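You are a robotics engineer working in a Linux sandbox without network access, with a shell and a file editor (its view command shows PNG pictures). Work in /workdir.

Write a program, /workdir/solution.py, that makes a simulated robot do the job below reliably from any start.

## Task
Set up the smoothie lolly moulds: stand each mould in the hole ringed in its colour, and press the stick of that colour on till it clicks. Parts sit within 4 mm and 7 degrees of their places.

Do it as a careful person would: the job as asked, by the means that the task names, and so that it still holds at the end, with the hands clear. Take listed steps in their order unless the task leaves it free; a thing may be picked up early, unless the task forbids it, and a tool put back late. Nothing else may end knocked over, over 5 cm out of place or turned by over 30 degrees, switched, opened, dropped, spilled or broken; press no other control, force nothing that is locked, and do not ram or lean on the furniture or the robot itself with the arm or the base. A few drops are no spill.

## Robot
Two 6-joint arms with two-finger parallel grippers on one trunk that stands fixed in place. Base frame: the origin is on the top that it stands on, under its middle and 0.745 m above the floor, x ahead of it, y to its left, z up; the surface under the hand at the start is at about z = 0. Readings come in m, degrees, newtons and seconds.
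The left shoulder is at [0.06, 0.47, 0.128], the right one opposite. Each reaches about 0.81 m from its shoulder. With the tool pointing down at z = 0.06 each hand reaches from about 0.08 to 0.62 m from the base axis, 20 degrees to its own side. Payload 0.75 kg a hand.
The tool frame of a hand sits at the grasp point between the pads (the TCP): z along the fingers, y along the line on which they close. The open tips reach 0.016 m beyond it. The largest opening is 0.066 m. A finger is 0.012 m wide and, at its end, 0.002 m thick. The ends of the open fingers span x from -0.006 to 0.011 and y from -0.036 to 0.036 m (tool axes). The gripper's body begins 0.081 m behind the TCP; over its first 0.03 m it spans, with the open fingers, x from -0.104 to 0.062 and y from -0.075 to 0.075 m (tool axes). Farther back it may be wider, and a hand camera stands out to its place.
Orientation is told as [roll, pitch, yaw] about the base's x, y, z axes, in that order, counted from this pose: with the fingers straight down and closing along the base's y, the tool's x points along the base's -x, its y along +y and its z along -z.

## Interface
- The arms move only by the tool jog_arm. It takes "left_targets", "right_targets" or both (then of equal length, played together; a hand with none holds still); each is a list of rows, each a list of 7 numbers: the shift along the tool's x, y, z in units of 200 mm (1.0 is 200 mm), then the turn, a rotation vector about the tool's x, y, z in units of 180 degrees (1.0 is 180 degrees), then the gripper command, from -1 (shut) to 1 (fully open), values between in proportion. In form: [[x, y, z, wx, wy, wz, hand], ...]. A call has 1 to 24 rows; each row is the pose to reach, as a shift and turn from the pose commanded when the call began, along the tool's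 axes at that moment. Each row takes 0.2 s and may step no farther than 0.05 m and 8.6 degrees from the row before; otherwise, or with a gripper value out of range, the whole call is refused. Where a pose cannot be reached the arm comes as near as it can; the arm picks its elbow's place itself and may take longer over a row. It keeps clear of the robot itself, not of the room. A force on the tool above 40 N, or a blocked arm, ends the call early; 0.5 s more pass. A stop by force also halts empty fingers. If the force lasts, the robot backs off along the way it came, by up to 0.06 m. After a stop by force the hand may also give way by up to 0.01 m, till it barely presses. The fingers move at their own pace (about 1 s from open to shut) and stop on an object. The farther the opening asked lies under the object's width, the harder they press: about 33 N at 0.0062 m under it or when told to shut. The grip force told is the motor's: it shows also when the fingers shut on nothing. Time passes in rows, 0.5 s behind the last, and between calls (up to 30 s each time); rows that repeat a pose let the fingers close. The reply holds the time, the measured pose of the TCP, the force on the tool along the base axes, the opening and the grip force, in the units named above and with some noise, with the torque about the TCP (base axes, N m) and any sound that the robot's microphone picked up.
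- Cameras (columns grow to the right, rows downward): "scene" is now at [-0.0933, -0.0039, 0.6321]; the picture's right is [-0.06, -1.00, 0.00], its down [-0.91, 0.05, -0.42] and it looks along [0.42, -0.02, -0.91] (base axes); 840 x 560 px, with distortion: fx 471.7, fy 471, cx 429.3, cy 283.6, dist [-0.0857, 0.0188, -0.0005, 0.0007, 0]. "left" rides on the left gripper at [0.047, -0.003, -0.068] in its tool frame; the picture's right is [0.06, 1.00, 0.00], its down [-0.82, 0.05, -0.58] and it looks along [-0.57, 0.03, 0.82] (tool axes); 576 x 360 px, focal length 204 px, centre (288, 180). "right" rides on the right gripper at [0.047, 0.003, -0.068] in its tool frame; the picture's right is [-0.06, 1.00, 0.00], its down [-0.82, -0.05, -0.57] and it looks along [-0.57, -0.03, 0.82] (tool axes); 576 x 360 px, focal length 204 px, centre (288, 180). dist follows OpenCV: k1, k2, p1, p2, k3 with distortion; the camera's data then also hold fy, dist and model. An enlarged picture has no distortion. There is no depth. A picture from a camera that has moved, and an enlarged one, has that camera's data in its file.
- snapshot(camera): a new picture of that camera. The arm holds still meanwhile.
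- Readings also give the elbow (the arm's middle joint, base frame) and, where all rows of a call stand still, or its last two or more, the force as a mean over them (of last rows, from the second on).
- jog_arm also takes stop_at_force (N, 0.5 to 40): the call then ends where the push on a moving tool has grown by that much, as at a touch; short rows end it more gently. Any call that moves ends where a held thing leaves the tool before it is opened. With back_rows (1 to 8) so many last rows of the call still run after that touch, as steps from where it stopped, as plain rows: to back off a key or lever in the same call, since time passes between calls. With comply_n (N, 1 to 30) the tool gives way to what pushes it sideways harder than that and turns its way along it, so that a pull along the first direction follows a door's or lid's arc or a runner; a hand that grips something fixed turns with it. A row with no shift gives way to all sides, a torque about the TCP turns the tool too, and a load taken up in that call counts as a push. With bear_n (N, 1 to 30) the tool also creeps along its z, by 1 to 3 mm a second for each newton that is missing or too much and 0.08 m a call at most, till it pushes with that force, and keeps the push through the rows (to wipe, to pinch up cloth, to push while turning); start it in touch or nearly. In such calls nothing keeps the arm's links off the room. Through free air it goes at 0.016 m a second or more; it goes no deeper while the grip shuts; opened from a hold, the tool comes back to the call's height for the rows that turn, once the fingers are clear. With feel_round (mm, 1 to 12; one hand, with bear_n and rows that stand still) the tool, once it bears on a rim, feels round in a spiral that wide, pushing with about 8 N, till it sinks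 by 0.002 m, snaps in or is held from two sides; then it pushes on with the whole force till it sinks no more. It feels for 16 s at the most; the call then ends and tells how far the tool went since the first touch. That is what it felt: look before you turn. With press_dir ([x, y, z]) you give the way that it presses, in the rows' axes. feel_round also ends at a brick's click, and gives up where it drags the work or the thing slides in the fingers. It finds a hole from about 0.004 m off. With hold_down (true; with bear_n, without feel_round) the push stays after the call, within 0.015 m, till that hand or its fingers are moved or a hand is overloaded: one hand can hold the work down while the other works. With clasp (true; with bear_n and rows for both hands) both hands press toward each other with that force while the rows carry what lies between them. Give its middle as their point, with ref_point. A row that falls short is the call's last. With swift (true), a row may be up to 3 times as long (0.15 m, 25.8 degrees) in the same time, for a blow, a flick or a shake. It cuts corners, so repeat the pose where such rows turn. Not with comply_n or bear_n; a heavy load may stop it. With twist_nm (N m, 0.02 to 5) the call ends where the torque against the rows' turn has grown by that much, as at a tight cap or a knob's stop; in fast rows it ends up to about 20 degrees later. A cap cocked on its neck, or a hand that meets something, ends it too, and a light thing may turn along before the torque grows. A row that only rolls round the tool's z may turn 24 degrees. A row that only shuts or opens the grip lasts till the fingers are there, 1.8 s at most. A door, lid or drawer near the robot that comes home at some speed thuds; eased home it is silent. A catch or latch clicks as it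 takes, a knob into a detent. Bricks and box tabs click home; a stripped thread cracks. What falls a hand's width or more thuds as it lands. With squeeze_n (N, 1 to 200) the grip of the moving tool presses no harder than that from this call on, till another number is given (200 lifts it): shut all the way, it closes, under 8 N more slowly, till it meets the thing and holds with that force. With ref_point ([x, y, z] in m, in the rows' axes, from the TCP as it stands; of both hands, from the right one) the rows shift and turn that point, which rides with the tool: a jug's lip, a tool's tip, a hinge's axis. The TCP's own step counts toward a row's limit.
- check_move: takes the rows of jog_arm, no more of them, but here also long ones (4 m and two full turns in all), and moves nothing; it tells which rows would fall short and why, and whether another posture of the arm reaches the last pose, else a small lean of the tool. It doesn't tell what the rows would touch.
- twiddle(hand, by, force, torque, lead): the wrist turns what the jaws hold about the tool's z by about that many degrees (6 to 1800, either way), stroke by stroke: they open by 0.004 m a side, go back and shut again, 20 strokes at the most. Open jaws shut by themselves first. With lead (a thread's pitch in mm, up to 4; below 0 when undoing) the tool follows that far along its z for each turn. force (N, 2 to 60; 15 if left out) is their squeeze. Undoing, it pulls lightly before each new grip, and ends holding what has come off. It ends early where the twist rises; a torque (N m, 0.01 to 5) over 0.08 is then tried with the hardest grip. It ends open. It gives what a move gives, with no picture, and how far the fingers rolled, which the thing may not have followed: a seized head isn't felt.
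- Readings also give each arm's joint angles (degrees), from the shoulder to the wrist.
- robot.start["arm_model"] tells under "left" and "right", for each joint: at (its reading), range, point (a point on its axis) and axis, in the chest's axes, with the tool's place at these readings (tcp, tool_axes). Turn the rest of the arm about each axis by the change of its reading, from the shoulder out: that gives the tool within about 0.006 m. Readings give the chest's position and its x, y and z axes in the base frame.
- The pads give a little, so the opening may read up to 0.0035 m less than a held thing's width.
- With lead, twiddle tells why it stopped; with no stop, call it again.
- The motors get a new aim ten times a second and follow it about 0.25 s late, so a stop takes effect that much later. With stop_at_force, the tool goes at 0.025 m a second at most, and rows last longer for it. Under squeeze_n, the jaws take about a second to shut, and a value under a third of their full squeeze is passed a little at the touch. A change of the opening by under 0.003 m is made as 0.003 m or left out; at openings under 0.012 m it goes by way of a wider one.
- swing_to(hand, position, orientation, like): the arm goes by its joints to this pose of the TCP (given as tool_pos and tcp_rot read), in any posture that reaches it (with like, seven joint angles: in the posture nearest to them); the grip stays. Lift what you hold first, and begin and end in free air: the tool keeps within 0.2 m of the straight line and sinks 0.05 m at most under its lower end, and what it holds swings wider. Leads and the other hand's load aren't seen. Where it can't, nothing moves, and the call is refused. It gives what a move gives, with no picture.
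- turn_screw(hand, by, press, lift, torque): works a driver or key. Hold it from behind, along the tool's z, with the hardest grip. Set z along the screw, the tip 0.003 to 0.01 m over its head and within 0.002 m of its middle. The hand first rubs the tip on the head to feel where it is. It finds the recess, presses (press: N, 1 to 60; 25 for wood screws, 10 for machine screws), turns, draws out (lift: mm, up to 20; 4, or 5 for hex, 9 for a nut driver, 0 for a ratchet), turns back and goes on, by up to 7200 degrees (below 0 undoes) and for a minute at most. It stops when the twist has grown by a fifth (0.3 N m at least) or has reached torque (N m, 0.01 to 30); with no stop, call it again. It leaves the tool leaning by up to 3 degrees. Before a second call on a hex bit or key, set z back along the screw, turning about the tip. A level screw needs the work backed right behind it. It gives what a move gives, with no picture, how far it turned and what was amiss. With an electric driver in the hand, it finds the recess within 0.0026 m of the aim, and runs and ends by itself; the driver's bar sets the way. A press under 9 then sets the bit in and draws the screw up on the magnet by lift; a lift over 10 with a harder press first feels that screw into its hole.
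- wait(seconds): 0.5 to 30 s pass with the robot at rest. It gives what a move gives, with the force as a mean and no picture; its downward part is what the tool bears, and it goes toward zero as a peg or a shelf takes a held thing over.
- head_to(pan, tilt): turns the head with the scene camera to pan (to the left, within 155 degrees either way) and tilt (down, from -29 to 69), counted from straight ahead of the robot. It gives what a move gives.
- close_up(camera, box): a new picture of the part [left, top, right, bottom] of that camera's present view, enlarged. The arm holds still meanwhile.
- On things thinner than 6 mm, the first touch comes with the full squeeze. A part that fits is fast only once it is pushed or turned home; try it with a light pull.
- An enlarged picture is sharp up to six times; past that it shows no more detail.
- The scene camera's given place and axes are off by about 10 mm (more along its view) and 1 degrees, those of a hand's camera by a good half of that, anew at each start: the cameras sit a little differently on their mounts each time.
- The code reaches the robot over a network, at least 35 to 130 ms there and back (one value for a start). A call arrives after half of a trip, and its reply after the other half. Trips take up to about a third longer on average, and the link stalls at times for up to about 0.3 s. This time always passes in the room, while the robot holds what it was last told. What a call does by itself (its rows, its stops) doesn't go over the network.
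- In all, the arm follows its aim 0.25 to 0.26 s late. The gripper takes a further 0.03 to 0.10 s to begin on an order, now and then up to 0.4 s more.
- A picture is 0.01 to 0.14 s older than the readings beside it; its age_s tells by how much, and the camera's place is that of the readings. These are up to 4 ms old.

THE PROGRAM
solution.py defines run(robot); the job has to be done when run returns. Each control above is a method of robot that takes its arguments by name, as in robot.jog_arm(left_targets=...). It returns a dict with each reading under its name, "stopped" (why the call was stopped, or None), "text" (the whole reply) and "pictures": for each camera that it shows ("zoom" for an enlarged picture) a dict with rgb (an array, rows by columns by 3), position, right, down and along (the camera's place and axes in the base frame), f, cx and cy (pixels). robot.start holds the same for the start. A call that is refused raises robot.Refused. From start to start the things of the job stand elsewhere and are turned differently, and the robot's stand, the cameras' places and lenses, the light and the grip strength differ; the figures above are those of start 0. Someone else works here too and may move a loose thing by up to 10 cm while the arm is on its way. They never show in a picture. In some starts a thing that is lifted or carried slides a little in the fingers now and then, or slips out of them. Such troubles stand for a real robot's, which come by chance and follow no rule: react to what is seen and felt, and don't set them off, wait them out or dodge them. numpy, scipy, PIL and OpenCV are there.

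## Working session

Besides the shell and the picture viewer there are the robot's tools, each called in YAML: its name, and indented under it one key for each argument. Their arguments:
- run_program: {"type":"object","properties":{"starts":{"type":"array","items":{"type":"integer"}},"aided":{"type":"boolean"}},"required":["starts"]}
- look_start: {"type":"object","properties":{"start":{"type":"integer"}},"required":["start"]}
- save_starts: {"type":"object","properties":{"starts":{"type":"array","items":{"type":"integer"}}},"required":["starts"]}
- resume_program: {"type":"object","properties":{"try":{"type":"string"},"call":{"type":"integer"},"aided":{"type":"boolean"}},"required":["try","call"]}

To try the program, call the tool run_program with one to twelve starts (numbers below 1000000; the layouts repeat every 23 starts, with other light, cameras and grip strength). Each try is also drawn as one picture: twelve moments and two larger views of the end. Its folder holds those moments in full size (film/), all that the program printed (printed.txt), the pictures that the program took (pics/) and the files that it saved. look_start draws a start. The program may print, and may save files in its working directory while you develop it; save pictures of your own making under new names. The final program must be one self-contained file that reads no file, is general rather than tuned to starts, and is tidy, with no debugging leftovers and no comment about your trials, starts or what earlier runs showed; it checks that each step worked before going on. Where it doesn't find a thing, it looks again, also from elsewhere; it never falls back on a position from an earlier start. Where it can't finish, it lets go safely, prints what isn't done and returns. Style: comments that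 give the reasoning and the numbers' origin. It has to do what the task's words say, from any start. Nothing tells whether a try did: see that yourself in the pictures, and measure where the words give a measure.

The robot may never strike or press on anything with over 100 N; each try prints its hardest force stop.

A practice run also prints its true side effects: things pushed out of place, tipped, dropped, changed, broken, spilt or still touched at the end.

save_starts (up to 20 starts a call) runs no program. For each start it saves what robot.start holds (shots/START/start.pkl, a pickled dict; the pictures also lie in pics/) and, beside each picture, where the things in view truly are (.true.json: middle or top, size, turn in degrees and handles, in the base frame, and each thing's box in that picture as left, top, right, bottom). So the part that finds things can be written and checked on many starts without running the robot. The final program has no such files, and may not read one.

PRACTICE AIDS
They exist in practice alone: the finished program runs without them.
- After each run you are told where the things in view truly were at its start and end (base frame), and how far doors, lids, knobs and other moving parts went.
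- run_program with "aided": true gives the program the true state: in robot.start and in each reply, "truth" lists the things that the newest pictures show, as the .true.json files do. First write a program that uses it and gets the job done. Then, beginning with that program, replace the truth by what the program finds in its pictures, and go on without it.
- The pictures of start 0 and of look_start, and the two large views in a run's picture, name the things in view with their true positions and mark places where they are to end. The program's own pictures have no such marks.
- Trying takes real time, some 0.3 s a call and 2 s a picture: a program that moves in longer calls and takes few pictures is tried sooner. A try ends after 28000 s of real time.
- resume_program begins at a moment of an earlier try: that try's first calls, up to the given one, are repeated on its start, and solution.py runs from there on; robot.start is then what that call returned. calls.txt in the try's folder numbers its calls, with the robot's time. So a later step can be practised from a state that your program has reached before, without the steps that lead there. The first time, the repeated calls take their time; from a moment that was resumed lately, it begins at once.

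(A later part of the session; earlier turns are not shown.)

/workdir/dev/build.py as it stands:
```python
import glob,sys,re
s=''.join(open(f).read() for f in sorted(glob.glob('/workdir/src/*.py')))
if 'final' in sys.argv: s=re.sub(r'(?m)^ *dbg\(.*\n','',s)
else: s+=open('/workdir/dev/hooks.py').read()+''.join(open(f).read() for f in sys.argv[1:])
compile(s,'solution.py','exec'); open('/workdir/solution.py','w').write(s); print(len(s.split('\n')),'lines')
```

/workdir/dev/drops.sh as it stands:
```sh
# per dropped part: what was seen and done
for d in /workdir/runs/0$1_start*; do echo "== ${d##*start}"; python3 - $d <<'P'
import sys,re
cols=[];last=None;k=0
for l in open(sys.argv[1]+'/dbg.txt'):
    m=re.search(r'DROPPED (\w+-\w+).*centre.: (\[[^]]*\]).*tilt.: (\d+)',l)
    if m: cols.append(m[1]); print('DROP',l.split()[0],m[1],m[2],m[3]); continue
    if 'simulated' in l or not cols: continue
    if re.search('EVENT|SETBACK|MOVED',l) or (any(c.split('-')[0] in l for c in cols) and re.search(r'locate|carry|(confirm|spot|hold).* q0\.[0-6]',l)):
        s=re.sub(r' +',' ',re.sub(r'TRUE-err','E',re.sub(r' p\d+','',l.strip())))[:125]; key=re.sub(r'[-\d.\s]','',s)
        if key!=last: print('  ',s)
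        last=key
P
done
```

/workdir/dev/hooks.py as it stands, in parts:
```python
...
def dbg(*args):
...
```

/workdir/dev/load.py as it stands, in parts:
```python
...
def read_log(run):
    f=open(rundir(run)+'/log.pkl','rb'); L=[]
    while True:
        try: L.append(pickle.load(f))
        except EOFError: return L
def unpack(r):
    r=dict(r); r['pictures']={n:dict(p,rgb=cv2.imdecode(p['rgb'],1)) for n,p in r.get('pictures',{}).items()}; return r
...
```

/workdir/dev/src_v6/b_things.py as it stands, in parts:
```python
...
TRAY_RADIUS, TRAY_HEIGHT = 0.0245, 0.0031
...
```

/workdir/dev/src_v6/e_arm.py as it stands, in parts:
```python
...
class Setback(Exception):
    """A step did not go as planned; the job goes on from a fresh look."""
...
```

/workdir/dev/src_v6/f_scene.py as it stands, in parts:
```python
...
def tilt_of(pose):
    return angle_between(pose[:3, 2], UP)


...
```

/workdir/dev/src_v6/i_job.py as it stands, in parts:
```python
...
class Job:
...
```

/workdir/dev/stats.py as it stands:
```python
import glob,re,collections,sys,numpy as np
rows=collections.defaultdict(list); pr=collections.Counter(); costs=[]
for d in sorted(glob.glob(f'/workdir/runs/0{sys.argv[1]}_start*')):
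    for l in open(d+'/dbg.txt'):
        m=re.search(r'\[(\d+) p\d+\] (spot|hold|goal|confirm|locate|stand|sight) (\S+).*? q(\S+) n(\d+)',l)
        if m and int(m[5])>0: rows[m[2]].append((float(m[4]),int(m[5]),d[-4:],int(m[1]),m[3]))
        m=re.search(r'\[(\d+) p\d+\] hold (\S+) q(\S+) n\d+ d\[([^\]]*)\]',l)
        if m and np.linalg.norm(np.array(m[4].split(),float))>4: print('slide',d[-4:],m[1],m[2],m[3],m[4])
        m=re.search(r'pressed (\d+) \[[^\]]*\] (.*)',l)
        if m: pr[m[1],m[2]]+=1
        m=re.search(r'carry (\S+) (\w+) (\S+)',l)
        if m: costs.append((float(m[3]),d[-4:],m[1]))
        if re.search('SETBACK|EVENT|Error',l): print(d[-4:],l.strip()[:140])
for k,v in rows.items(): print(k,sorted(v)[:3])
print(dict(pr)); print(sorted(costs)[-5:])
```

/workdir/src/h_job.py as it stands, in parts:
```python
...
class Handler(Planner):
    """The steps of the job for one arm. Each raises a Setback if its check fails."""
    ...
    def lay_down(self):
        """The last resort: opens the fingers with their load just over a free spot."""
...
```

```bash
cd /workdir; cat src/d_vision.py; df -h /workdir | tail -1
```

```text
# --------------------------------------------------------------------------
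# Seeing: a thing's known outline is laid over a picture and moved until it
# lies on the colour edges. That gives its pose without any depth picture.
# --------------------------------------------------------------------------

# Each plastic lies on one ray in the plane of log colour ratios, whatever the
# shading. Per colour: the ray's angle, how sharply it is told from its
# neighbours, and the chroma at which it counts not at all and in full. Orange
# shares its ray with wood and differs by chroma alone.
PLASTICS = {
    "purple": (305, 0.8, 0.05, 0.30),
    "blue": (236, 1.2, 0.12, 0.45),
    "green": (142, 0.8, 0.05, 0.35),
    "yellow": (82, 3.0, 0.10, 0.70),
    "orange": (59, 2.5, 0.10, 1.00),
    "red": (30, 2.0, 0.15, 0.65),
}
COLOURS = list(PLASTICS)  # the order in which the leaflet lists them
TINTS = dict(PLASTICS, dark=(0, 0, 0.15, 0.4), paper=(0, 0, 0.1, 0.35))


def tintness(rgb, tint):
    """How far each pixel lies along a plastic's ray, or how "dark" or like "paper" it is."""
    log = np.log(rgb + 8)
    if tint == "dark":
        return 0.4 * (5.2 - log.max(axis=-1))
    a = (log[..., 0] - log[..., 1]) * 0.7071
    b = (log[..., 0] + log[..., 1] - 2 * log[..., 2]) * 0.4082
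    if tint == "paper":
        return 0.6 - np.hypot(a, b) - np.maximum(4.6 - log[..., 1], 0)
    angle, sharp = TINTS[tint][:2]
    cos, sin = math.cos(math.radians(angle)), math.sin(math.radians(angle))
    along, across = a * cos + b * sin, np.abs(b * cos - a * sin)
    return along - sharp * np.maximum(across - 0.07 * np.abs(along) - 0.02, 0)


def likeness(value, tint):
    """A tintness as a share from 0 (not that tint) to 1 (surely)."""
    none, full = TINTS[tint][2:]
    return np.clip((value - none) / (full - none), 0, 1)


class View:
    """A picture with its lens and the pose of its camera."""

    def __init__(self, picture):
        self.rgb = cv2.GaussianBlur(picture["rgb"].astype(np.float32), (0, 0), 0.8)
        self.height, self.width = self.rgb.shape[:2]
        self.focal = np.array([picture["f"], picture.get("fy", picture["f"])])
        # cx, cy count from the picture's corner, array indices from a pixel's middle.
        self.centre = np.array([picture["cx"], picture["cy"]]) - 0.5
        self.dist = picture.get("dist")
        self.told = squared(frame(np.array([picture["right"], picture["down"], picture["along"]]).T, picture["position"]))
        self.pose = self.told
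        self.blinds = []  # convex polygons of the picture that the fingers cover
        self.gap = None  # the tool's pose, and half the room between the fingers
        self.maps = {}

    def project(self, points):
        local = (points - self.pose[:3, 3]) @ self.pose[:3, :3]
        flat = local[..., :2] / np.maximum(local[..., 2:], 0.004)
        if self.dist is not None:
            k1, k2, p1, p2, k3 = self.dist
            x, y = np.moveaxis(np.clip(flat, -2, 2), -1, 0)
            r = x * x + y * y
            gain = 1 + r * (k1 + r * (k2 + r * k3))
            flat = np.stack([x * gain + 2 * p1 * x * y + p2 * (r + 2 * x * x),
                             y * gain + 2 * p2 * x * y + p1 * (r + 2 * y * y)], -1)
        return flat * self.focal + self.centre

    def point_at(self, pixel, height):
        """Where the ray through a pixel meets the level plane at that height."""
        flat = (np.asarray(pixel, float) - self.centre) / self.focal
        if self.dist is not None:
            flat = cv2.undistortPoints(flat.reshape(1, 1, 2), np.eye(3), np.array(self.dist))[0, 0]
        ray = self.pose[:3, :3] @ np.r_[flat, 1.0]
        return self.pose[:3, 3] + ray * (height - self.pose[2, 3]) / min(ray[2], -0.05)

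    def scale(self, pose):
        """Pixels to the metre at the distance of that pose."""
        return self.focal[0] / max((pose[:3, 3] - self.pose[:3, 3]) @ self.pose[:3, 2], 0.05)

    def shows(self, points):
        """Which points are in the picture and not behind the fingers. Nothing between them is."""
        pixels = self.project(points)
        seen = ((pixels > 3) & (pixels < [self.width - 4, self.height - 4])).all(axis=-1)
        for blind in self.blinds:
            tool, half = self.gap
            seen &= ~within(blind, pixels, 4.0) | (np.abs((points - tool[:3, 3]) @ tool[:3, 1]) < half - 0.002)
        return seen

    def map(self, tint):
        """Each pixel's likeness to a tint. "glare" is where all around is pure white, so that nothing can be told."""
        if tint == "glare" and tint not in self.maps:
            self.maps[tint] = cv2.erode((self.rgb.min(axis=2) > 240).astype(np.float32), np.ones((11, 11)))
        elif tint not in self.maps:
            self.maps[tint] = cv2.GaussianBlur(likeness(tintness(self.rgb, tint), tint), (0, 0), 1.0)
        return self.maps[tint]

    def sample(self, tint, pixels):
        index = np.rint(pixels).astype(int)
        return self.map(tint)[np.clip(index[..., 1], 0, self.height - 1),
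                              np.clip(index[..., 0], 0, self.width - 1)]


def hull_of(pixels):
    return cv2.convexHull(pixels.astype(np.float32), returnPoints=False).ravel()


def sides_of(polygon):
    """Lengths and outward normals of a convex polygon's sides."""
    sides = np.roll(polygon, -1, axis=0) - polygon
    lengths = np.maximum(np.linalg.norm(sides, axis=1), 1e-9)
    return lengths, np.c_[sides[:, 1], -sides[:, 0]] / lengths[:, None]


def within(polygon, pixels, margin=0.0):
    normals = sides_of(polygon)[1]
    return (pixels @ normals.T - (polygon * normals).sum(axis=1)).max(axis=-1) < margin


class Edge:
    """Points on one edge of a thing, with normals in the picture that point out of its tint.

    A shade edge has the tint on both sides and is darker where the normals point.
    A glossy one may mirror what is beside it and lose its tint, so any step there counts a little.
    """

    def __init__(self, points, normals, tint, shade=False, glossy=False):
        self.points, self.normals, self.tint, self.shade, self.glossy = points, normals, tint, shade, glossy

    def only(self, keep):
        return Edge(self.points[keep], self.normals[keep], self.tint, self.shade, self.glossy)


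def rim_of(view, points, spacing):
    """Evenly spaced points round the outline of a convex piece, their normals, the outline."""
    pixels = view.project(points)
    order = hull_of(pixels)
    points, polygon = points[order], pixels[order]
    lengths, normals = sides_of(polygon)
    ends = np.cumsum(lengths)
    count = int(np.clip(ends[-1] / spacing, 8, 200))
    along = (np.arange(count) + 0.5) * ends[-1] / count
    side = np.searchsorted(ends, along)
    rest = ((ends[side] - along) / lengths[side])[:, None]
    return points[side] * rest + np.roll(points, -1, axis=0)[side] * (1 - rest), normals[side], polygon


def silhouette(view, pose, pieces, tint, spacing=3.0, glossy=False):
    """The outer edge of a thing that is made of convex pieces."""
    rims = [rim_of(view, apply(pose, piece), spacing) for piece in pieces]
    all_points, all_normals = [], []
    for i, (points, normals, _) in enumerate(rims):
        beside = view.project(points) + 2 * normals
        keep = np.ones(len(points), bool)
        for j, other in enumerate(rims):
            if j != i:
                keep &= ~within(other[2], beside)
        all_points.append(points[keep])
        all_normals.append(normals[keep])
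    return Edge(np.vstack(all_points), np.vstack(all_normals), tint, glossy=glossy)


def find_edge(view, edge, pixels, reach):
    """Along each normal: how far off the picture's edge lies, how clear it is (0 to 1), and whether it is sure."""
    steps = np.arange(-reach - 4, reach + 4.01, 0.5)
    grid = pixels[:, None] + edge.normals[:, None] * steps[:, None]
    along = (edge.normals[:, ::-1] * [1.2, -1.2])[:, None]
    rgb = sum(cv2.remap(view.rgb, (grid + side * along).astype(np.float32), None, cv2.INTER_LINEAR,
                        borderMode=cv2.BORDER_REPLICATE) for side in (-1, 0, 1)) / 3
    slope = np.zeros(rgb.shape[:2])
    slope[:, 1:-1] = np.linalg.norm(rgb[:, 2:] - rgb[:, :-2], axis=2)
    value = cv2.blur(np.clip(tintness(rgb, edge.tint), -0.2, TINTS[edge.tint][3] + 0.1), (3, 1))
    inner, outer = np.roll(value, 5, axis=1), np.roll(value, -5, axis=1)
    if edge.shade:
        light = np.log(rgb.sum(axis=2) + 20)
        drop = np.clip((np.roll(light, 4, axis=1) - np.roll(light, -4, axis=1)) / 0.25, 0, 1) * np.clip(outer / 0.1, 0, 1)
    else:
        # Glossy sides mirror the grey board and keep little of their colour, so a small drop counts.
        drop = np.clip((inner - outer) / 0.15, 0, 1) * (1 - 0.5 * likeness(outer, edge.tint))
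        drop *= np.clip(inner / 0.1, 0, 1) * (0.65 + 0.35 * likeness(inner, edge.tint))
    peak = (slope >= np.roll(slope, 1, axis=1)) & (slope > np.roll(slope, -1, axis=1)) & (np.abs(steps) <= reach)
    # An outline is a sharp step; colour that fades over a curved side is not. Grain makes steps of about 1.5 levels.
    step = peak * np.maximum(slope - 0.35 * (np.roll(slope, 6, axis=1) + np.roll(slope, -6, axis=1)), 0)
    step /= step + 1.5
    clear = step * np.maximum(drop, 0.7 * edge.glossy)
    best = np.clip(np.argmax(clear * np.exp(-0.5 * (steps / reach) ** 2), axis=1), 1, len(steps) - 2)
    row = np.arange(len(best))
    a, b, c = slope[row, best - 1], slope[row, best], slope[row, best + 1]
    offset = steps[best] + 0.25 * np.clip((a - c) / np.minimum(a - 2 * b + c, -1e-3), -1, 1)
    return offset, clear[row, best], ((step * drop)[row, best] > 0.2) | (clear[row, best] > 0.5)


def visible_edges(view, thing, pose, others=()):
    """The thing's edges at that pose, without what is off the picture or behind others."""
    edges = [edge.only(view.shows(edge.points)) for edge in thing.edges(view, pose)]
    edges = [edge for edge in edges if len(edge.points)]
    if others and edges:
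        points = np.vstack([edge.points for edge in edges])
        towards = view.pose[:3, 3] - points
        length = np.linalg.norm(towards, axis=1, keepdims=True)
        # Things are at most 0.13 m tall, so only the last 0.16 m of a ray can be blocked.
        rays = points[:, None] + (towards * np.minimum(1, 0.16 / length))[:, None] * np.linspace(0.03, 1, 36)[:, None]
        free = room(rays.reshape(-1, 3), others, 0.002).reshape(len(points), -1).min(axis=1) > 0.0015
        parts = np.split(free, np.cumsum([len(edge.points) for edge in edges])[:-1])
        edges = [edge.only(part) for edge, part in zip(edges, parts) if part.any()]
    return edges


def slide_onto(view, thing, pose, others, reach):
    """Shifts the thing across the picture, by up to the reach, to where its outline has the best contrast."""
    scale = view.scale(pose)
    reach *= scale
    grid = np.linspace(-reach, reach, 2 * int(min(reach / 1.5, 16)) + 1)
    shifts = np.stack(np.meshgrid(grid, grid), -1).reshape(-1, 1, 2)
    total, count = np.zeros(len(shifts)), 0
    for edge in visible_edges(view, thing, pose, others):
        if not edge.shade:
            pixels, out = view.project(edge.points[::2]) + shifts, edge.normals[::2] * max(2.5, reach / 12)
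            total += (view.sample(edge.tint, pixels - out) - view.sample(edge.tint, pixels + out)).sum(axis=1)
            count += len(out)
    best = np.argmax(total * (1 - 0.1 * (shifts[:, 0] ** 2).sum(axis=1) / reach ** 2))
    return shifted(pose, view.pose[:3, :2] @ shifts[best, 0] / scale), total[best] / max(count, 20)


class Fit:
    """A fitted pose, how many points of its outline were sought, and how many lay on an edge."""

    def __init__(self, pose, sought, count, information):
        self.pose, self.sought, self.count, self.information = pose, sought, count, information
        self.quality = count / max(sought, 1)

    def good(self, quality=0.5, count=30):
        return self.quality >= quality and self.count >= count


def fit(views, thing, prior, spread, others=(), start=None, reach=0.006):
    """Robust least squares of the outline on the pictures' edges.

    spread says how far the thing may be from the prior pose: tilt and yaw in
    degrees, level shift and height in metres. Edges are sought within the reach
    at first and ever nearer from then on. An edge point counts as good to
    1.5 pixels only, as neighbours share their errors.
    """
    tilt, yaw, level, height = spread
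    stiffness = 1 / np.r_[np.radians([tilt, tilt, yaw]), level, level, height] ** 2
    pose = prior if start is None else start
    reaches = [np.clip(reach * views[-1].scale(pose), 4, 24)]
    while reaches[-1] > 2:
        reaches.append(max(reaches[-1] * 0.65, 2))
    for reach in reaches + [2]:
        rows, offsets, weights, sure = [np.zeros((0, 6))], [np.zeros(0)], [np.zeros(0)], [np.zeros(0, bool)]
        for view in views:
            for edge in visible_edges(view, thing, pose, others):
                pixels = view.project(edge.points)
                offset, weight, certain = find_edge(view, edge, pixels, reach)
                moved = view.project(edge.points + 1e-5 * np.eye(3)[:, None])
                gradient = (((moved - pixels) * edge.normals).sum(axis=2) / 1e-5).T
                rows.append(np.c_[np.cross(edge.points - pose[:3, 3], gradient), gradient])
                offsets.append(offset)
                weights.append(weight)
                sure.append(certain)
        rows, offsets, weights = np.vstack(rows), np.concatenate(offsets), np.concatenate(weights)
        drift = np.r_[turn_vector(pose[:3, :3] @ prior[:3, :3].T), pose[:3, 3] - prior[:3, 3]]
        step = np.zeros(6)
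        for scale in (0.6, 0.4, 0.25, 0.25):
            weight = weights / (1 + ((offsets - rows @ step) / max(scale * reach, 1)) ** 2) ** 2 / 1.5 ** 2
            information = rows.T @ (rows * weight[:, None])
            step = np.linalg.solve(information + np.diag(stiffness), rows.T @ (weight * offsets) - stiffness * drift)
        pose = squared(frame(turn(step[:3]) @ pose[:3, :3], pose[:3, 3] + step[3:]))
    count = int((np.concatenate(sure) & (np.abs(offsets - rows @ step) < 1.2)).sum())
    return Fit(pose, len(weights), count, information)
/dev/vda        252G   11G   71G  14% /
```

```bash
cd /workdir; cat > dev/x_force.py <<'EOF'
_gf = grasp_families; _put0 = Handler.put; _F = dict(laid=0)
def grasp_families(part):
    fams = _gf(part)
    if part.kind == "mould" and tilt_of(part.pose) > 45:
        return [(w, [(c + (6 if i == 0 else -5), p) for i, (c, p) in enumerate(f)]) for w, f in fams]
    if part.kind == "stick" and tilt_of(part.pose) > 45 and not part.failures and not getattr(part, "pinched", 0):
        return [(w, f) for w, f in fams if w == TRAY_HEIGHT] or fams
    return fams
def _put3(self, goal):
    if self.arm.held.kind == "stick" and self.arm.held_width == TRAY_HEIGHT: self.arm.held.pinched = 1
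    if self.arm.held.kind == "stick" and _F["laid"] < 1:
        _F["laid"] += 1; p = self.arm.held; self.lay_down(); dbg("DROPPED", p, self.arm.pose, STATE["truth"].get(f"{p.colour} lolly stick")); p.failures.clear(); _F["clear"] = p
        raise Setback("simulated slip")
    _put0(self, goal)
Handler.put = _put3
_cn = Job.carry_next
def _cn2(self):
    if _F.get("clear"): _F.pop("clear").failures.clear()
    return _cn(self)
Job.carry_next = _cn2
EOF
python3 dev/build.py dev/x_force.py
```

```text
2166 lines
```

run_program:
  starts: [2992,2994,3002,3006,3008,3012]
  aided: true

```text
start 2992: the program ran to its end; ended at 646 s after 507 calls; force stops 0; side effects: none; picture: runs/029_start2992/film.png
truly, at the start (base frame, m): red lolly mould middle [0.363, 0.202, 0.055], turned -7.0 degrees; orange lolly mould middle [0.091, 0.256, 0.043], turned -131.0 degrees; yellow lolly mould middle [0.246, 0.2, 0.055], turned -90.0 degrees; green lolly mould middle [0.347, 0.361, 0.043], turned -93.0 degrees; blue lolly mould middle [0.168, 0.2, 0.055], turned -90.0 degrees; purple lolly mould middle [0.273, 0.389, 0.018], turned 168.0 degrees; red lolly stick middle [0.246, -0.235, 0.076], turned -102.0 degrees; orange lolly stick middle [0.321, -0.235, 0.076], turned -79.0 degrees; yellow lolly stick middle [0.171, -0.155, 0.076], turned -86.0 degrees; green lolly stick middle [0.171, -0.235, 0.076], turned -93.0 degrees; blue lolly stick middle [0.246, -0.155, 0.076], turned -100.0 degrees; purple lolly stick middle [0.321, -0.155, 0.076], turned -77.0 degrees; lolly stand middle [0.226, 0.02, 0.037], turned -90.0 degrees; lolly leaflet middle [0.516, 0.019, 0.133], turned -86.0 degrees; grey drying board middle [0.246, 0.02, 0.039],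 turned -90.0 degrees
truly, at the end (base frame, m): red lolly mould middle [0.191, 0.089, 0.061], turned -49.0 degrees; orange lolly mould middle [0.192, 0.019, 0.061], turned -66.0 degrees; yellow lolly mould middle [0.191, -0.048, 0.061], turned -178.0 degrees; green lolly mould middle [0.26, 0.089, 0.061], turned -136.0 degrees; blue lolly mould middle [0.26, 0.021, 0.061], turned -85.0 degrees; purple lolly mould middle [0.26, -0.048, 0.061], turned -89.0 degrees; red lolly stick middle [0.191, 0.089, 0.097], turned -89.0 degrees; orange lolly stick middle [0.192, 0.02, 0.097], turned -90.0 degrees; yellow lolly stick middle [0.191, -0.048, 0.097], turned -90.0 degrees; green lolly stick middle [0.26, 0.089, 0.097], turned -90.0 degrees; blue lolly stick middle [0.26, 0.021, 0.097], turned -90.0 degrees; purple lolly stick middle [0.26, -0.048, 0.097], turned -90.0 degrees; green towel middle [0.311, -0.518, 0.021], its own corners [[0.352, -0.606, 0.001], [0.276, -0.605, 0.004], [0.221, -0.576, 0.003], [0.349, -0.442, 0.002]], 21% lying open
simulated slip
All six moulds stand in their holes, with their sticks clicked on.

start 2994: the program ran to its end; ended at 633 s after 522 calls; force stops 0; side effects: none; picture: runs/029_start2994/film.png
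truly, at the start (base frame, m): red lolly mould middle [0.338, 0.117, 0.055], turned -146.0 degrees; orange lolly mould middle [0.207, 0.332, 0.018], turned 16.0 degrees; yellow lolly mould middle [0.253, 0.117, 0.055], turned -115.0 degrees; green lolly mould middle [0.339, 0.322, 0.043], turned -153.0 degrees; blue lolly mould middle [0.13, 0.14, 0.055], turned 44.0 degrees; purple lolly mould middle [0.366, 0.23, 0.055], turned -44.0 degrees; red lolly stick middle [0.246, -0.285, 0.076], turned -102.0 degrees; orange lolly stick middle [0.321, -0.285, 0.076], turned -79.0 degrees; yellow lolly stick middle [0.171, -0.205, 0.076], turned -86.0 degrees; green lolly stick middle [0.171, -0.285, 0.076], turned -93.0 degrees; blue lolly stick middle [0.246, -0.205, 0.076], turned -100.0 degrees; purple lolly stick middle [0.321, -0.205, 0.076], turned -77.0 degrees; lolly leaflet middle [0.492, -0.088, 0.133], turned -90.0 degrees; lolly stand middle [0.226, -0.03, 0.037], turned -90.0 degrees; grey drying board middle [0.246, -0.03, 0.039], turned -90.0 degrees; green towel middle [0.311, -0.568, 0.021], its own corners [[0.352, -0.656, 0.001], [0.276, -0.655, 0.004], [0.221, -0.626, 0.003], [0.349, -0.492, 0.002]], 21% lying open
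truly, at the end (base frame, m): red lolly mould middle [0.192, 0.038, 0.061], turned 124.0 degrees; orange lolly mould middle [0.192, -0.029, 0.061], turned 72.0 degrees; yellow lolly mould middle [0.193, -0.097, 0.061], turned -125.0 degrees; green lolly mould middle [0.26, 0.038, 0.061], turned 177.0 degrees; blue lolly mould middle [0.261, -0.029, 0.061], turned 89.0 degrees; purple lolly mould middle [0.26, -0.098, 0.061], turned -94.0 degrees; red lolly stick middle [0.192, 0.038, 0.097], turned -91.0 degrees; orange lolly stick middle [0.192, -0.029, 0.097], turned -90.0 degrees; yellow lolly stick middle [0.193, -0.097, 0.097], turned -90.0 degrees; green lolly stick middle [0.26, 0.038, 0.097], turned -90.0 degrees; blue lolly stick middle [0.261, -0.029, 0.097], turned -90.0 degrees; purple lolly stick middle [0.26, -0.098, 0.097], turned -90.0 degrees; green towel middle [0.311, -0.568, 0.021], its own corners [[0.352, -0.656, 0.001], [0.276, -0.655, 0.004], [0.221, -0.626, 0.003], [0.349, -0.492, 0.002]], 21% lying open
simulated slip
All six moulds stand in their holes, with their sticks clicked on.

start 3002: the program ran to its end; ended at 557 s after 407 calls; force stops 0; side effects: none; picture: runs/029_start3002/film.png
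truly, at the start (base frame, m): red lolly mould middle [0.41, 0.001, 0.055], turned 145.0 degrees; orange lolly mould middle [0.146, 0.198, 0.043], turned -179.0 degrees; yellow lolly mould middle [0.391, -0.137, 0.055], turned -141.0 degrees; green lolly mould middle [0.418, 0.213, 0.055], turned -4.0 degrees; blue lolly mould middle [0.275, 0.129, 0.055], turned -115.0 degrees; purple lolly mould middle [0.33, 0.293, 0.018], turned -10.0 degrees; red lolly stick middle [0.296, -0.335, 0.076], turned -102.0 degrees; orange lolly stick middle [0.371, -0.335, 0.076], turned -79.0 degrees; yellow lolly stick middle [0.221, -0.255, 0.076], turned -86.0 degrees; green lolly stick middle [0.221, -0.335, 0.076], turned -93.0 degrees; blue lolly stick middle [0.296, -0.255, 0.076], turned -100.0 degrees; purple lolly stick middle [0.371, -0.255, 0.076], turned -77.0 degrees; lolly stand middle [0.276, -0.08, 0.037], turned -90.0 degrees; grey drying board middle [0.296, -0.08, 0.039], turned -90.0 degrees; lolly leaflet middle [0.574, -0.061, 0.133], turned -88.0 degrees
truly, at the end (base frame, m): red lolly mould middle [0.241, -0.012, 0.061], turned 158.0 degrees; orange lolly mould middle [0.242, -0.08, 0.061], turned 180.0 degrees; yellow lolly mould middle [0.243, -0.147, 0.061], turned -141.0 degrees; green lolly mould middle [0.31, -0.012, 0.061], turned -26.0 degrees; blue lolly mould middle [0.31, -0.08, 0.061], turned -122.0 degrees; purple lolly mould middle [0.311, -0.147, 0.061], turned -161.0 degrees; red lolly stick middle [0.241, -0.012, 0.097], turned -90.0 degrees; orange lolly stick middle [0.242, -0.08, 0.097], turned -90.0 degrees; yellow lolly stick middle [0.243, -0.147, 0.097], turned -90.0 degrees; green lolly stick middle [0.31, -0.012, 0.097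], turned -91.0 degrees; blue lolly stick middle [0.31, -0.08, 0.097], turned -90.0 degrees; purple lolly stick middle [0.311, -0.147, 0.097], turned -90.0 degrees; green towel middle [0.361, -0.618, 0.021], its own corners [[0.402, -0.706, 0.001], [0.326, -0.705, 0.004], [0.271, -0.676, 0.003], [0.399, -0.542, 0.002]], 21% lying open
simulated slip
All six moulds stand in their holes, with their sticks clicked on.

start 3006: the program ran to its end; ended at 823 s after 814 calls; force stops 0; side effects: none; picture: runs/029_start3006/film.png
truly, at the start (base frame, m): red lolly mould middle [0.355, 0.085, 0.055], turned 87.0 degrees; orange lolly mould middle [0.181, 0.391, 0.018], turned -8.0 degrees; yellow lolly mould middle [0.355, 0.004, 0.055], turned -36.0 degrees; green lolly mould middle [0.317, 0.255, 0.055], turned -173.0 degrees; blue lolly mould middle [0.062, 0.194, 0.018], turned 91.0 degrees; purple lolly mould middle [0.39, 0.344, 0.043], turned 92.0 degrees; red lolly stick middle [0.246, -0.235, 0.076], turned -102.0 degrees; orange lolly stick middle [0.321, -0.235, 0.076], turned -79.0 degrees; yellow lolly stick middle [0.171, -0.155, 0.076], turned -86.0 degrees; green lolly stick middle [0.171, -0.235, 0.076], turned -93.0 degrees; blue lolly stick middle [0.246, -0.155, 0.076], turned -100.0 degrees; purple lolly stick middle [0.321, -0.155, 0.076], turned -77.0 degrees; green towel middle [0.311, -0.518, 0.021], its own corners [[0.351, -0.607, 0.001], [0.276, -0.605, 0.004], [0.221, -0.576, 0.003], [0.349, -0.442, 0.002]], 21% lying open; lolly leaflet middle [0.511, 0.0, 0.133], turned -89.0 degrees; lolly stand middle [0.226, 0.02, 0.037], turned -90.0 degrees; grey drying board middle [0.246, 0.02, 0.039], turned -90.0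 degrees
truly, at the end (base frame, m): red lolly mould middle [0.192, 0.088, 0.061], turned 57.0 degrees; orange lolly mould middle [0.192, 0.021, 0.061], turned -21.0 degrees; yellow lolly mould middle [0.193, -0.048, 0.061], turned 44.0 degrees; green lolly mould middle [0.26, 0.088, 0.061], turned 156.0 degrees; blue lolly mould middle [0.26, 0.021, 0.061], turned 74.0 degrees; purple lolly mould middle [0.261, -0.047, 0.061], turned 28.0 degrees; red lolly stick middle [0.192, 0.088, 0.097], turned -90.0 degrees; orange lolly stick middle [0.192, 0.021, 0.097], turned -91.0 degrees; yellow lolly stick middle [0.193, -0.048, 0.097], turned -90.0 degrees; green lolly stick middle [0.26, 0.088, 0.097], turned -90.0 degrees; blue lolly stick middle [0.26, 0.021, 0.097], turned -90.0 degrees; purple lolly stick middle [0.261, -0.047, 0.097], turned -90.0 degrees; green towel middle [0.311, -0.518, 0.021], its own corners [[0.351, -0.607, 0.001], [0.276, -0.605, 0.004], [0.221, -0.576, 0.003], [0.349, -0.442, 0.002]], 21% lying open
the orange mould cannot be set down there as it sits in the fingers
there is no place to put the orange mould down
simulated slip
All six moulds stand in their holes, with their sticks clicked on.

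start 3008: the program ran to its end; ended at 738 s after 598 calls; force stops 0; side effects: none; picture: runs/029_start3008/film.png
truly, at the start (base frame, m): red lolly mould middle [0.344, 0.145, 0.055], turned 112.0 degrees; orange lolly mould middle [0.224, 0.431, 0.018], turned 6.0 degrees; yellow lolly mould middle [0.301, 0.232, 0.055], turned -146.0 degrees; green lolly mould middle [0.302, 0.369, 0.055], turned 141.0 degrees; blue lolly mould middle [0.173, 0.277, 0.055], turned 66.0 degrees; purple lolly mould middle [0.441, 0.333, 0.018], turned 64.0 degrees; red lolly stick middle [0.246, -0.185, 0.076], turned -102.0 degrees; orange lolly stick middle [0.321, -0.185, 0.076], turned -79.0 degrees; yellow lolly stick middle [0.171, -0.105, 0.076], turned -86.0 degrees; green lolly stick middle [0.171, -0.185, 0.076], turned -93.0 degrees; blue lolly stick middle [0.246, -0.105, 0.076], turned -100.0 degrees; purple lolly stick middle [0.321, -0.105, 0.076], turned -77.0 degrees; lolly leaflet middle [0.517, 0.098, 0.133], turned -94.0 degrees; lolly stand middle [0.226, 0.07, 0.037], turned -90.0 degrees; grey drying board middle [0.246, 0.07, 0.039], turned -90.0 degrees
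truly, at the end (base frame, m): red lolly mould middle [0.192, 0.138, 0.061], turned 109.0 degrees; orange lolly mould middle [0.193, 0.071, 0.061], turned 134.0 degrees; yellow lolly mould middle [0.191, 0.002, 0.061], turned 105.0 degrees; green lolly mould middle [0.26, 0.139, 0.061], turned 104.0 degrees; blue lolly mould middle [0.261, 0.071, 0.061], turned 64.0 degrees; purple lolly mould middle [0.259, 0.001, 0.061], turned -135.0 degrees; red lolly stick middle [0.192, 0.138, 0.097], turned -89.0 degrees; orange lolly stick middle [0.193, 0.071, 0.097], turned -90.0 degrees; yellow lolly stick middle [0.191, 0.002, 0.097], turned -90.0 degrees; green lolly stick middle [0.26, 0.139, 0.097], turned -90.0 degrees; blue lolly stick middle [0.261, 0.071, 0.097], turned -90.0 degrees; purple lolly stick middle [0.259, 0.001, 0.097], turned -90.0 degrees; green towel middle [0.311, -0.468, 0.021], its own corners [[0.352, -0.556, 0.001], [0.276, -0.555, 0.004], [0.221, -0.526, 0.003], [0.349, -0.392, 0.002]], 21% lying open
simulated slip
All six moulds stand in their holes, with their sticks clicked on.

start 3012: the program ran to its end; ended at 713 s after 494 calls; force stops 0; side effects: none; picture: runs/029_start3012/film.png
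truly, at the start (base frame, m): red lolly mould middle [0.299, 0.149, 0.055], turned 127.0 degrees; orange lolly mould middle [0.184, 0.204, 0.055], turned 115.0 degrees; yellow lolly mould middle [0.339, 0.065, 0.055], turned 36.0 degrees; green lolly mould middle [0.344, 0.35, 0.018], turned 15.0 degrees; blue lolly mould middle [0.048, 0.17, 0.018], turned -100.0 degrees; purple lolly mould middle [0.295, 0.304, 0.043], turned -150.0 degrees; red lolly stick middle [0.246, -0.285, 0.076], turned -102.0 degrees; orange lolly stick middle [0.321, -0.285, 0.076], turned -79.0 degrees; yellow lolly stick middle [0.171, -0.205, 0.076], turned -86.0 degrees; green lolly stick middle [0.171, -0.285, 0.076], turned -93.0 degrees; blue lolly stick middle [0.246, -0.205, 0.076], turned -100.0 degrees; purple lolly stick middle [0.321, -0.205, 0.076], turned -77.0 degrees; lolly leaflet middle [0.499, 0.01, 0.133], turned -88.0 degrees; lolly stand middle [0.226, -0.03, 0.037], turned -90.0 degrees; grey drying board middle [0.246, -0.03, 0.039], turned -90.0 degrees; green towel middle [0.311, -0.568, 0.021], its own corners [[0.352, -0.656, 0.001], [0.276, -0.655, 0.004], [0.221, -0.626, 0.003], [0.349, -0.492, 0.002]], 21% lying open
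truly, at the end (base frame, m): red lolly mould middle [0.191, 0.039, 0.061], turned 45.0 degrees; orange lolly mould middle [0.192, -0.03, 0.061], turned 27.0 degrees; yellow lolly mould middle [0.192, -0.097, 0.061], turned 49.0 degrees; green lolly mould middle [0.26, 0.038, 0.061], turned -26.0 degrees; blue lolly mould middle [0.26, -0.029, 0.061], turned -137.0 degrees; purple lolly mould middle [0.261, -0.097, 0.061], turned 145.0 degrees; red lolly stick middle [0.191, 0.039, 0.097], turned -90.0 degrees; orange lolly stick middle [0.192, -0.03, 0.097], turned -91.0 degrees; yellow lolly stick middle [0.192, -0.097, 0.097], turned -90.0 degrees; green lolly stick middle [0.26, 0.038, 0.097], turned -90.0 degrees; blue lolly stick middle [0.26, -0.029, 0.097], turned -90.0 degrees; purple lolly stick middle [0.261, -0.097, 0.097], turned -90.0 degrees; green towel middle [0.311, -0.568, 0.021], its own corners [[0.352, -0.656, 0.001], [0.276, -0.655, 0.004], [0.221, -0.626, 0.003], [0.349, -0.492, 0.002]], 21% lying open
the green mould cannot be set down there as it sits in the fingers
the green mould is not where it was expected
simulated slip
All six moulds stand in their holes, with their sticks clicked on.
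```

```bash
cd /workdir; python3 dev/stats.py 29; bash dev/drops.sh 29; for s in 3006 3012; do echo == $s; grep -n -B9 -A7 "SETBACK the .* cannot be set" runs/029_start$s/dbg.txt | cut -c1-170; done
```

```text
2992 [288 p80] SETBACK simulated slip
2994 [333 p78] SETBACK simulated slip
3002 [224 p73] SETBACK simulated slip
slide 3006 416 orange-mould 0.55  -7.2 -10.5 -40.6
3006 [416 p72] SETBACK the orange mould cannot be set down there as it sits in the fingers
slide 3006 419 orange-mould 0.42  -5.3 -14.3 -16.6
3006 [419 p73] SETBACK there is no place to put the orange mould down
3006 [609 p110] SETBACK simulated slip
slide 3006 688 purple-stick 0.79 -0.  -0.1 -4.6
slide 3008 348 orange-mould 0.93  0.2 -3.4 -4.3
3008 [404 p83] SETBACK simulated slip
slide 3012 149 green-mould 0.48  0.5 -2.9 -9.3
3012 [149 p54] SETBACK the green mould cannot be set down there as it sits in the fingers
slide 3012 154 green-mould 0.56 -0.4  2.1 -5.1
3012 [164 p57] SETBACK the green mould is not where it was expected
slide 3012 193 green-mould 0.90 -1.1  2.9  5.8
3012 [305 p100] SETBACK simulated slip
slide 3012 341 green-stick 0.64 -0.1  0.5 -7. 
locate [(0.77, 179, '3006', 20, 'blue-mould'), (0.79, 187, '2992', 20, 'purple-mould'), (0.8, 191, '3008', 17, 'orange-mould')]
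sight [(0.86, 121, '3002', 29, 'left'), (0.87, 79, '3008', 41, 'right'), (0.88, 105, '3002', 41, 'right')]
spot [(0.13, 21, '3012', 164, 'green-mould'), (0.69, 84, '3006', 601, 'green-stick'), (0.7, 54, '3008', 564, 'yellow-stick')]
hold [(0.42, 59, '3006', 419, 'orange-mould'), (0.48, 86, '3012', 149, 'green-mould'), (0.49, 89, '3012', 152, 'green-mould')]
goal [(0.68, 64, '3006', 588, 'stand'), (0.69, 18, '3012', 398, 'purple-mould'), (0.76, 70, '3006', 585, 'stand')]
confirm [(0.05, 11, '3012', 171, 'green-mould'), (0.05, 13, '3012', 181, 'green-mould'), (0.66, 104, '3002', 406, 'orange-lolly')]
{('6', "{'snap'}"): 33, ('6', 'set()'): 3, ('10', "{'snap'}"): 3}
[(6.939, '3002', 'purple-mould'), (7.237, '3006', 'orange-mould'), (8.584, '3008', 'orange-mould'), (8.9, '3012', 'green-mould'), (18.44, '3012', 'blue-mould')]
== 2992
DROP [288 green-stick [0.172, -0.237, 0.076] 0
   [303] locate green-stick q0.96 n174 tilt0.2 E[ 0.1 0.1 -0.4] t0 0.0347 2
   [306] carry green-stick right 1.313 [ 168.9 -232.1 107.7] h90/l24.0 [252.8 90.4 103.8] h1/l180.0
   [319] hold green-stick q0.69 n83 d[ 0. 0. -0.1] tilt0.6 E[ 0.7 0.4 -0.5] t1 [11.2 0. 20. ] h-270/l-23.2
== 2994
DROP [333 green-stick [0.171, -0.287, 0.076] 0
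   [348] locate green-stick q0.96 n172 tilt0.2 E[-0.4 -0.2 -0.3] t0 0.03457 1
   [356] carry green-stick right 0.4731 [ 176. -284.2 107.3] h83/l12.0 [261.7 38.6 104.1] h0/l180.0
== 3002
DROP [224 green-stick [0.222, -0.335, 0.076] 0
   [239] locate green-stick q0.97 n188 tilt0.1 E[-0.3 0.1 -0.5] t0 0.03757 1
   [248] carry green-stick right 0.684 [ 237.6 -319.9 107.1] h-260/l12.0 [316.9 3. 104.5] h1/l-180.0
== 3006
DROP [609 green-stick [0.172, -0.237, 0.076] 0
   [624] locate green-stick q0.97 n175 tilt0.2 E[-0.2 -0.1 -0.5] t0 0.0358 2
   [626] carry green-stick right 1.297 [ 173.2 -239.9 107.5] h90/l24.0 [266.1 81. 104. ] h-1/l180.0
   [642] hold green-stick q0.68 n65 d[-0. 0. -0.] tilt0.4 E[ 0.8 0.5 -0.6] t1 [11.3 -0. 19. ] h-270/l23.6
== 3008
DROP [404 green-stick [0.172, -0.186, 0.076] 0
   [419] locate green-stick q0.91 n161 tilt0.3 E[-0.2 -0.2 -0.3] t0 0.02753 2
   [419] carry green-stick right 3.177 [ 162.2 -178.7 108.2] h-268/l36.0 [244.2 144.2 104. ] h1/l180.0
   [431] hold green-stick q0.67 n98 d[-0.4 0. 0. ] tilt1.5 E[0.8 0.8 0.4] t1 [15.3 0.2 17.7] h-270/l-35.6
== 3012
DROP [305 green-stick [0.175, -0.284, 0.076] 0
   [320] locate green-stick q0.98 n181 tilt0.1 E[-0.1 0.4 -0.4] t0 0.03744 1
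   [328] carry green-stick right 0.4205 [ 186.8 -278.4 107.2] h89/l12.0 [269.3 40.7 103.7] h0/l180.0
   [341] hold green-stick q0.64 n56 d[-0.1 0.5 -7. ] tilt0.4 E[ 0.3 -0.5 -1.2] t3 [ 8.8 -0. 27.6] h-270/l11.1
== 3006
92-[276 p68] goal stand q1.00 n97 d[ 0.2 -0.5  0.1] tilt0.0
93-[280 p68] set down [-0.5  0.1 -1.1]
94-[283 p69] spot yellow-mould q0.93 n124 d[-0.1  0.4 -0.2] tilt0.0 TRUE-err[-0.1 -0.6 -0.2] t0
95-[407 p69] carry orange-mould left 7.237 [190.  368.1  25.4] h-93/l-21.2 [385.6 454.9  21.6] h-270/l95.0
96-[410 p70] spot orange-mould q0.99 n130 d[-1.   1.1  0.9] tilt85.9 TRUE-err[-1.5  0.5  1.3] t85
97-[412 p71] spot orange-mould q0.97 n173 d[0.  0.1 0.2] tilt85.0 TRUE-err[-1.4  0.7  0.9] t85
98-[413 p71] at grasp [ 0.3 -0.1 -0.6]
99-[414 p71] gripped 0.0312 20.9
100-[416 p72] hold orange-mould q0.55 n99 d[ -7.2 -10.5 -40.6] tilt118.4 TRUE-err[-1.9 -4.8 -7.4] t135 [34.9  4.1 55.7] h-190/l-135.0
101:[416 p72] SETBACK the orange mould cannot be set down there as it sits in the fingers
102-[419 p73] hold orange-mould q0.42 n59 d[ -5.3 -14.3 -16.6] tilt134.4 TRUE-err[  1.1 -12.1  -6.7] t153 [16.   3.7 68.2] h-193/l-153.2
103-[419 p73] SETBACK there is no place to put the orange mould down
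104-[425 p73] MOVED orange lolly mould jog_arm [0.193, 0.274, 0.069] 153 68 -> [0.189, 0.296, 0.057] 175 67
105-[426 p73] MOVED orange lolly mould jog_arm [0.189, 0.296, 0.057] 175 67 -> [0.186, 0.294, 0.055] 180 67
106-[429 p75] stand q0.99 n422 [ 0. -0. -0.]
107-[430 p76] confirm purple-mould q1.00 n229 d[-1.2  0.1  0.2] tilt0.3 TRUE-err[0.4 0.1 0.2] t0
108-[431 p77] confirm blue-mould q0.99 n227 d[-0.8 -0.3  0. ] tilt0.4 TRUE-err[ 0.4  0.1 -0.1] t0
== 3012
66-[132 p50] goal stand q1.00 n169 d[0.5 0.2 0.5] tilt0.0
67-[135 p50] set down [ 0.1 -0.9 -0.5]
68-[138 p51] spot blue-mould q0.96 n106 d[-0.2  0.6  0.3] tilt0.0 TRUE-err[-0.2  0.6  0.3] t0
69-[138 p51] carry green-mould left 8.9 [340.5 391.8  25.7] h-75/l45.0 [269.   41.4 104. ] h1/l180.0
70-[141 p52] spot green-mould q0.91 n125 d[-0.6  0.1  1.2] tilt85.3 TRUE-err[-1.1  0.4  0.5] t85
71-[143 p53] spot green-mould q0.88 n182 d[0.3 0.5 0.2] tilt85.3 TRUE-err[-0.6  0.9  0.7] t85
72-[146 p53] at grasp [-0.6 -0.3  0. ]
73-[147 p53] gripped 0.039 16.7
74-[149 p54] hold green-mould q0.48 n86 d[ 0.5 -2.9 -9.3] tilt117.9 TRUE-err[  5.9 -18.8  58.2] t22 [10.7 -0.2  9.2] h-183/l-73.5
75:[149 p54] SETBACK the green mould cannot be set down there as it sits in the fingers
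76-[152 p55] hold green-mould q0.49 n89 d[-0. -0.  0.] tilt118.1 TRUE-err[  5.9 -17.9  58.4] t23 [10.7 -0.2  9.2] h-183/l-73.4
77-[154 p56] hold green-mould q0.56 n103 d[-0.4  2.1 -5.1] tilt76.1 TRUE-err[ 11.1 -44.5  30.9] t12 [13.9 -0.2 13.7] h-184/l-64.3
78-[157 p56] over goal [0.1 0.2 0.2]
79-[160 p56] set down [-0.6  0.1 -0. ]
80-[164 p57] spot green-mould q0.13 n21 d[ 0.7  1.5 -0.7] tilt85.2 TRUE-err[  7.6 -45.5 -25. ] t0
81-[164 p57] SETBACK the green mould is not where it was expected
82-[168 p59] stand q1.00 n502 [ 0.  0. -0.]
```

```bash
cd /workdir; cat dev/cases.py; cat > /tmp/v.py <<'EOF'
import sys; sys.path.insert(0,'/workdir/dev')
from load import *
ims=[]
for run,ns in (('29_3012',(143,149,154)),('29_3006',(412,416,419))):
    L=read_log(run); row=[]
    for n in ns:
        r=unpack(L[n][2]); p=list(r['pictures'].values())[0]; row.append(p['rgb'][:,:,::-1])
    ims.append(np.hstack(row))
cv2.imwrite('/tmp/show.png',np.vstack(ims))
EOF
python3 /tmp/v.py; sed -n 83,100p runs/029_start3012/dbg.txt | cut -c1-150; sed -n 108,135p runs/029_start3006/dbg.txt | grep -v confirm | cut -c1-150
```

```text
from load import *
import load
def revive(d):
    o=object.__new__(getattr(load,d['cls'])); 
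    if d['cls'] in('Mould','Stick'): o.__init__(d['colour'],d['pose'])
    elif d['cls']=='Lolly': o.__init__(Mould(d['colour']),Stick(d['colour'],d['pose']))
    else: o.__dict__.update(d)
    return o
def cases(run):
    L=read_log(run); f=open(rundir(run)+'/cases.pkl','rb')
    while True:
        try: c=pickle.load(f)
        except EOFError: return
        def view(c=c):
            v=View(list(unpack(L[c['n']][2])['pictures'].values())[0]); v.pose,v.blinds,v.gap=c['pose'],c['blinds'],c['gap']; return v
        c['view']=view; c['thing']=revive(c['thing']); c['others']=[revive(o) for o in c['others']]; yield c
def err(c,pose):
    t=c['truth']; p=apply(pose,[0,0,-.043 if c['thing'].kind=='mould' else -.008]); sp=c['stand']
    return (yawed(-heading_of(sp))@(p-sp[:3,3])+np.r_[c['st']['centre'][:2],.062]-t['centre'])*1000
if __name__=='__main__':
    # cases.py run scale crop(x0,y0,x1,y1) n1 n2 ...: overlays
    run,scale=sys.argv[1],float(sys.argv[2]); x0,y0,x1,y1=[int(float(a)*scale) for a in sys.argv[3].split(',')]; C=list(cases(run)); ims=[]
    for n in map(int,sys.argv[4:]):
        cs=[c for c in C if c['n']==n]; v=cs[0]['view']()
        for c in cs: c['thing'].pose=c['found']
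        im=draw(v,[(c['thing'],c['found']) for c in cs],scale,[c['thing'] for c in cs]+[o for o in cs[0]['others'] if not any(getattr(o,'colour',0)==getattr(c['thing'],'colour',1) and o.kind==c['thing'].kind for c in cs) and not isinstance(o,Stand)]); ims.append(im[y0:y1,x0:x1])
    w=max(1,int(1800//ims[0].shape[1]))
    if len(ims)>w:
        while len(ims)%w: ims.append(ims[0]*0)
    cv2.imwrite('/tmp/show.png',np.vstack([np.hstack(ims[i:i+w]) for i in range(0,len(ims),w)]))
[169 p60] confirm purple-mould q1.00 n226 d[-0.6  0.3  0.2] tilt0.5 TRUE-err[-0.4 -0.4  0.4] t0
[170 p61] confirm blue-mould q1.00 n224 d[-0.6 -0.3  0.1] tilt0.3 TRUE-err[-0.5  0.4  0.4] t0
[171 p62] confirm green-mould q0.05 n11 d[-0.1  0.3  0.1] tilt85.4 TRUE-err[  6.4 -46.9 -24.1] t0
[172 p63] confirm yellow-mould q0.96 n275 d[ 0. -0.  0.] tilt0.6 TRUE-err[ 0.  -0.3  0.2] t0
[173 p64] confirm orange-mould q0.92 n284 d[-0.1 -0.1  0.2] tilt0.4 TRUE-err[ 0.  -0.2  0.5] t0
[174 p65] confirm red-mould q0.96 n300 d[-0.  -0.  -0.1] tilt0.7 TRUE-err[ 0.4  0.3 -0.3] t0
[175 p66] confirm purple-stick q0.94 n173 d[-0.2  0.1  0.1] tilt0.1 TRUE-err[-0.1  0.2 -0.2] t0
[176 p67] confirm blue-stick q0.92 n164 d[-0.  0.  0.] tilt0.1 TRUE-err[ 0.2 -0.  -0.5] t0
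[177 p68] confirm green-stick q0.97 n183 d[-0.  0.  0.] tilt0.1 TRUE-err[ 0.2 -0.1 -0.5] t0
[178 p69] confirm yellow-stick q0.87 n152 d[-0.1  0.1  0.1] tilt0.2 TRUE-err[ 0.   0.1 -0. ] t0
[179 p70] confirm orange-stick q0.94 n183 d[-0.1 -0.   0.1] tilt0.0 TRUE-err[ 0.   0.  -0.3] t0
[180 p71] confirm red-stick q0.96 n181 d[-0.   0.  -0.1] tilt0.0 TRUE-err[ 0.4 -0.2 -0.9] t0
[181 p72] confirm green-mould q0.05 n13 d[0.1 1.  0.1] tilt87.0 TRUE-err[  5.4 -46.4 -22.9] t0
[182 p73] locate green-mould q0.87 n302 tilt0.1 TRUE-err[-1.  -1.6  1.2] t0 0.04039 2
[182 p73] carry green-mould left 0.0007268 [344.3 399.8  81.2] h-15/l0.0 [269.   41.4 104. ] h1/l180.0
[184 p74] spot green-mould q0.99 n145 d[ 1.   1.6 -0.4] tilt0.3 TRUE-err[-0.   0.2  0.9] t0
[186 p75] spot green-mould q0.94 n170 d[-0.3  0.3 -0. ] tilt0.2 TRUE-err[-0.3  0.5  0.9] t0
[188 p75] at grasp [ 0.9 -0.6  0.8]
[444 p90] locate orange-mould q0.92 n203 tilt178.7 TRUE-err[-2.4 -2.1  3.5] t180 0.0272 11
[528 p90] carry orange-mould left 1.847 [199.3 291.4  53.6] h33/l-55.0 [353.9 283.2  33.6] h51/l95.0
[531 p91] spot orange-mould q0.96 n80 d[ 0.8  1.9 -2.4] tilt179.6 TRUE-err[-0.7  0.7  1.2] t180
[533 p92] spot orange-mould q0.97 n115 d[-0.6 -0.4 -0.9] tilt179.4 TRUE-err[-1.2  0.3  0.3] t180
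[535 p92] at grasp [ 0.2 -0.6  0.3]
[536 p92] gripped 0.0336 20.6
[538 p93] hold orange-mould q0.83 n101 d[-1.  -0.4  0.2] tilt178.6 TRUE-err[-1.5 -0.5  0.7] t180 [-25.4   0.1  29. ] h22/l-124.3
[542 p94] hold orange-mould q0.74 n92 d[0.3 0.3 0.9] tilt84.0 TRUE-err[-0.5  1.9  0.4] t82 [-26.2   0.3  28.6] h22/l-123.9
[543 p94] over goal [0.1 0.2 1. ]
[544 p94] set down [ 0.8  0.3 -0.9]
[547 p95] spot orange-mould q0.97 n113 d[ 1.7 -3.2  0.1] tilt87.2 TRUE-err[-0.9  1.3  1.6] t85
[547 p95] carry orange-mould left 5.297 [354.1 276.7  38.2] h-135/l56.3 [196.6  14.5 104. ] h-1/l-180.0
[551 p96] spot orange-mould q0.95 n124 d[-0.2 -0.4  0.2] tilt85.6 TRUE-err[-1.   1.   0.6] t85
[553 p97] spot orange-mould q0.84 n222 d[0.2 0.  0.3] tilt85.0 TRUE-err[-0.9  1.1  0.4] t85
[554 p97] at grasp [0.6 0.2 0.1]
[555 p97] gripped 0.0378 21.3
[557 p98] hold orange-mould q0.85 n202 d[-1.3 -1.4 -0.3] tilt84.9 TRUE-err[-2.  -0.4  1.1] t85 [ 3.8  0.2 -0.6] h-211/l-32.3
[561 p99] hold orange-mould q0.96 n228 d[ 0.1 -0.1  0.2] tilt0.3 TRUE-err[ 0.6  0.6 -0.8] t0 [ 3.9  0.1 -0.8] h-212/l-32.1
```

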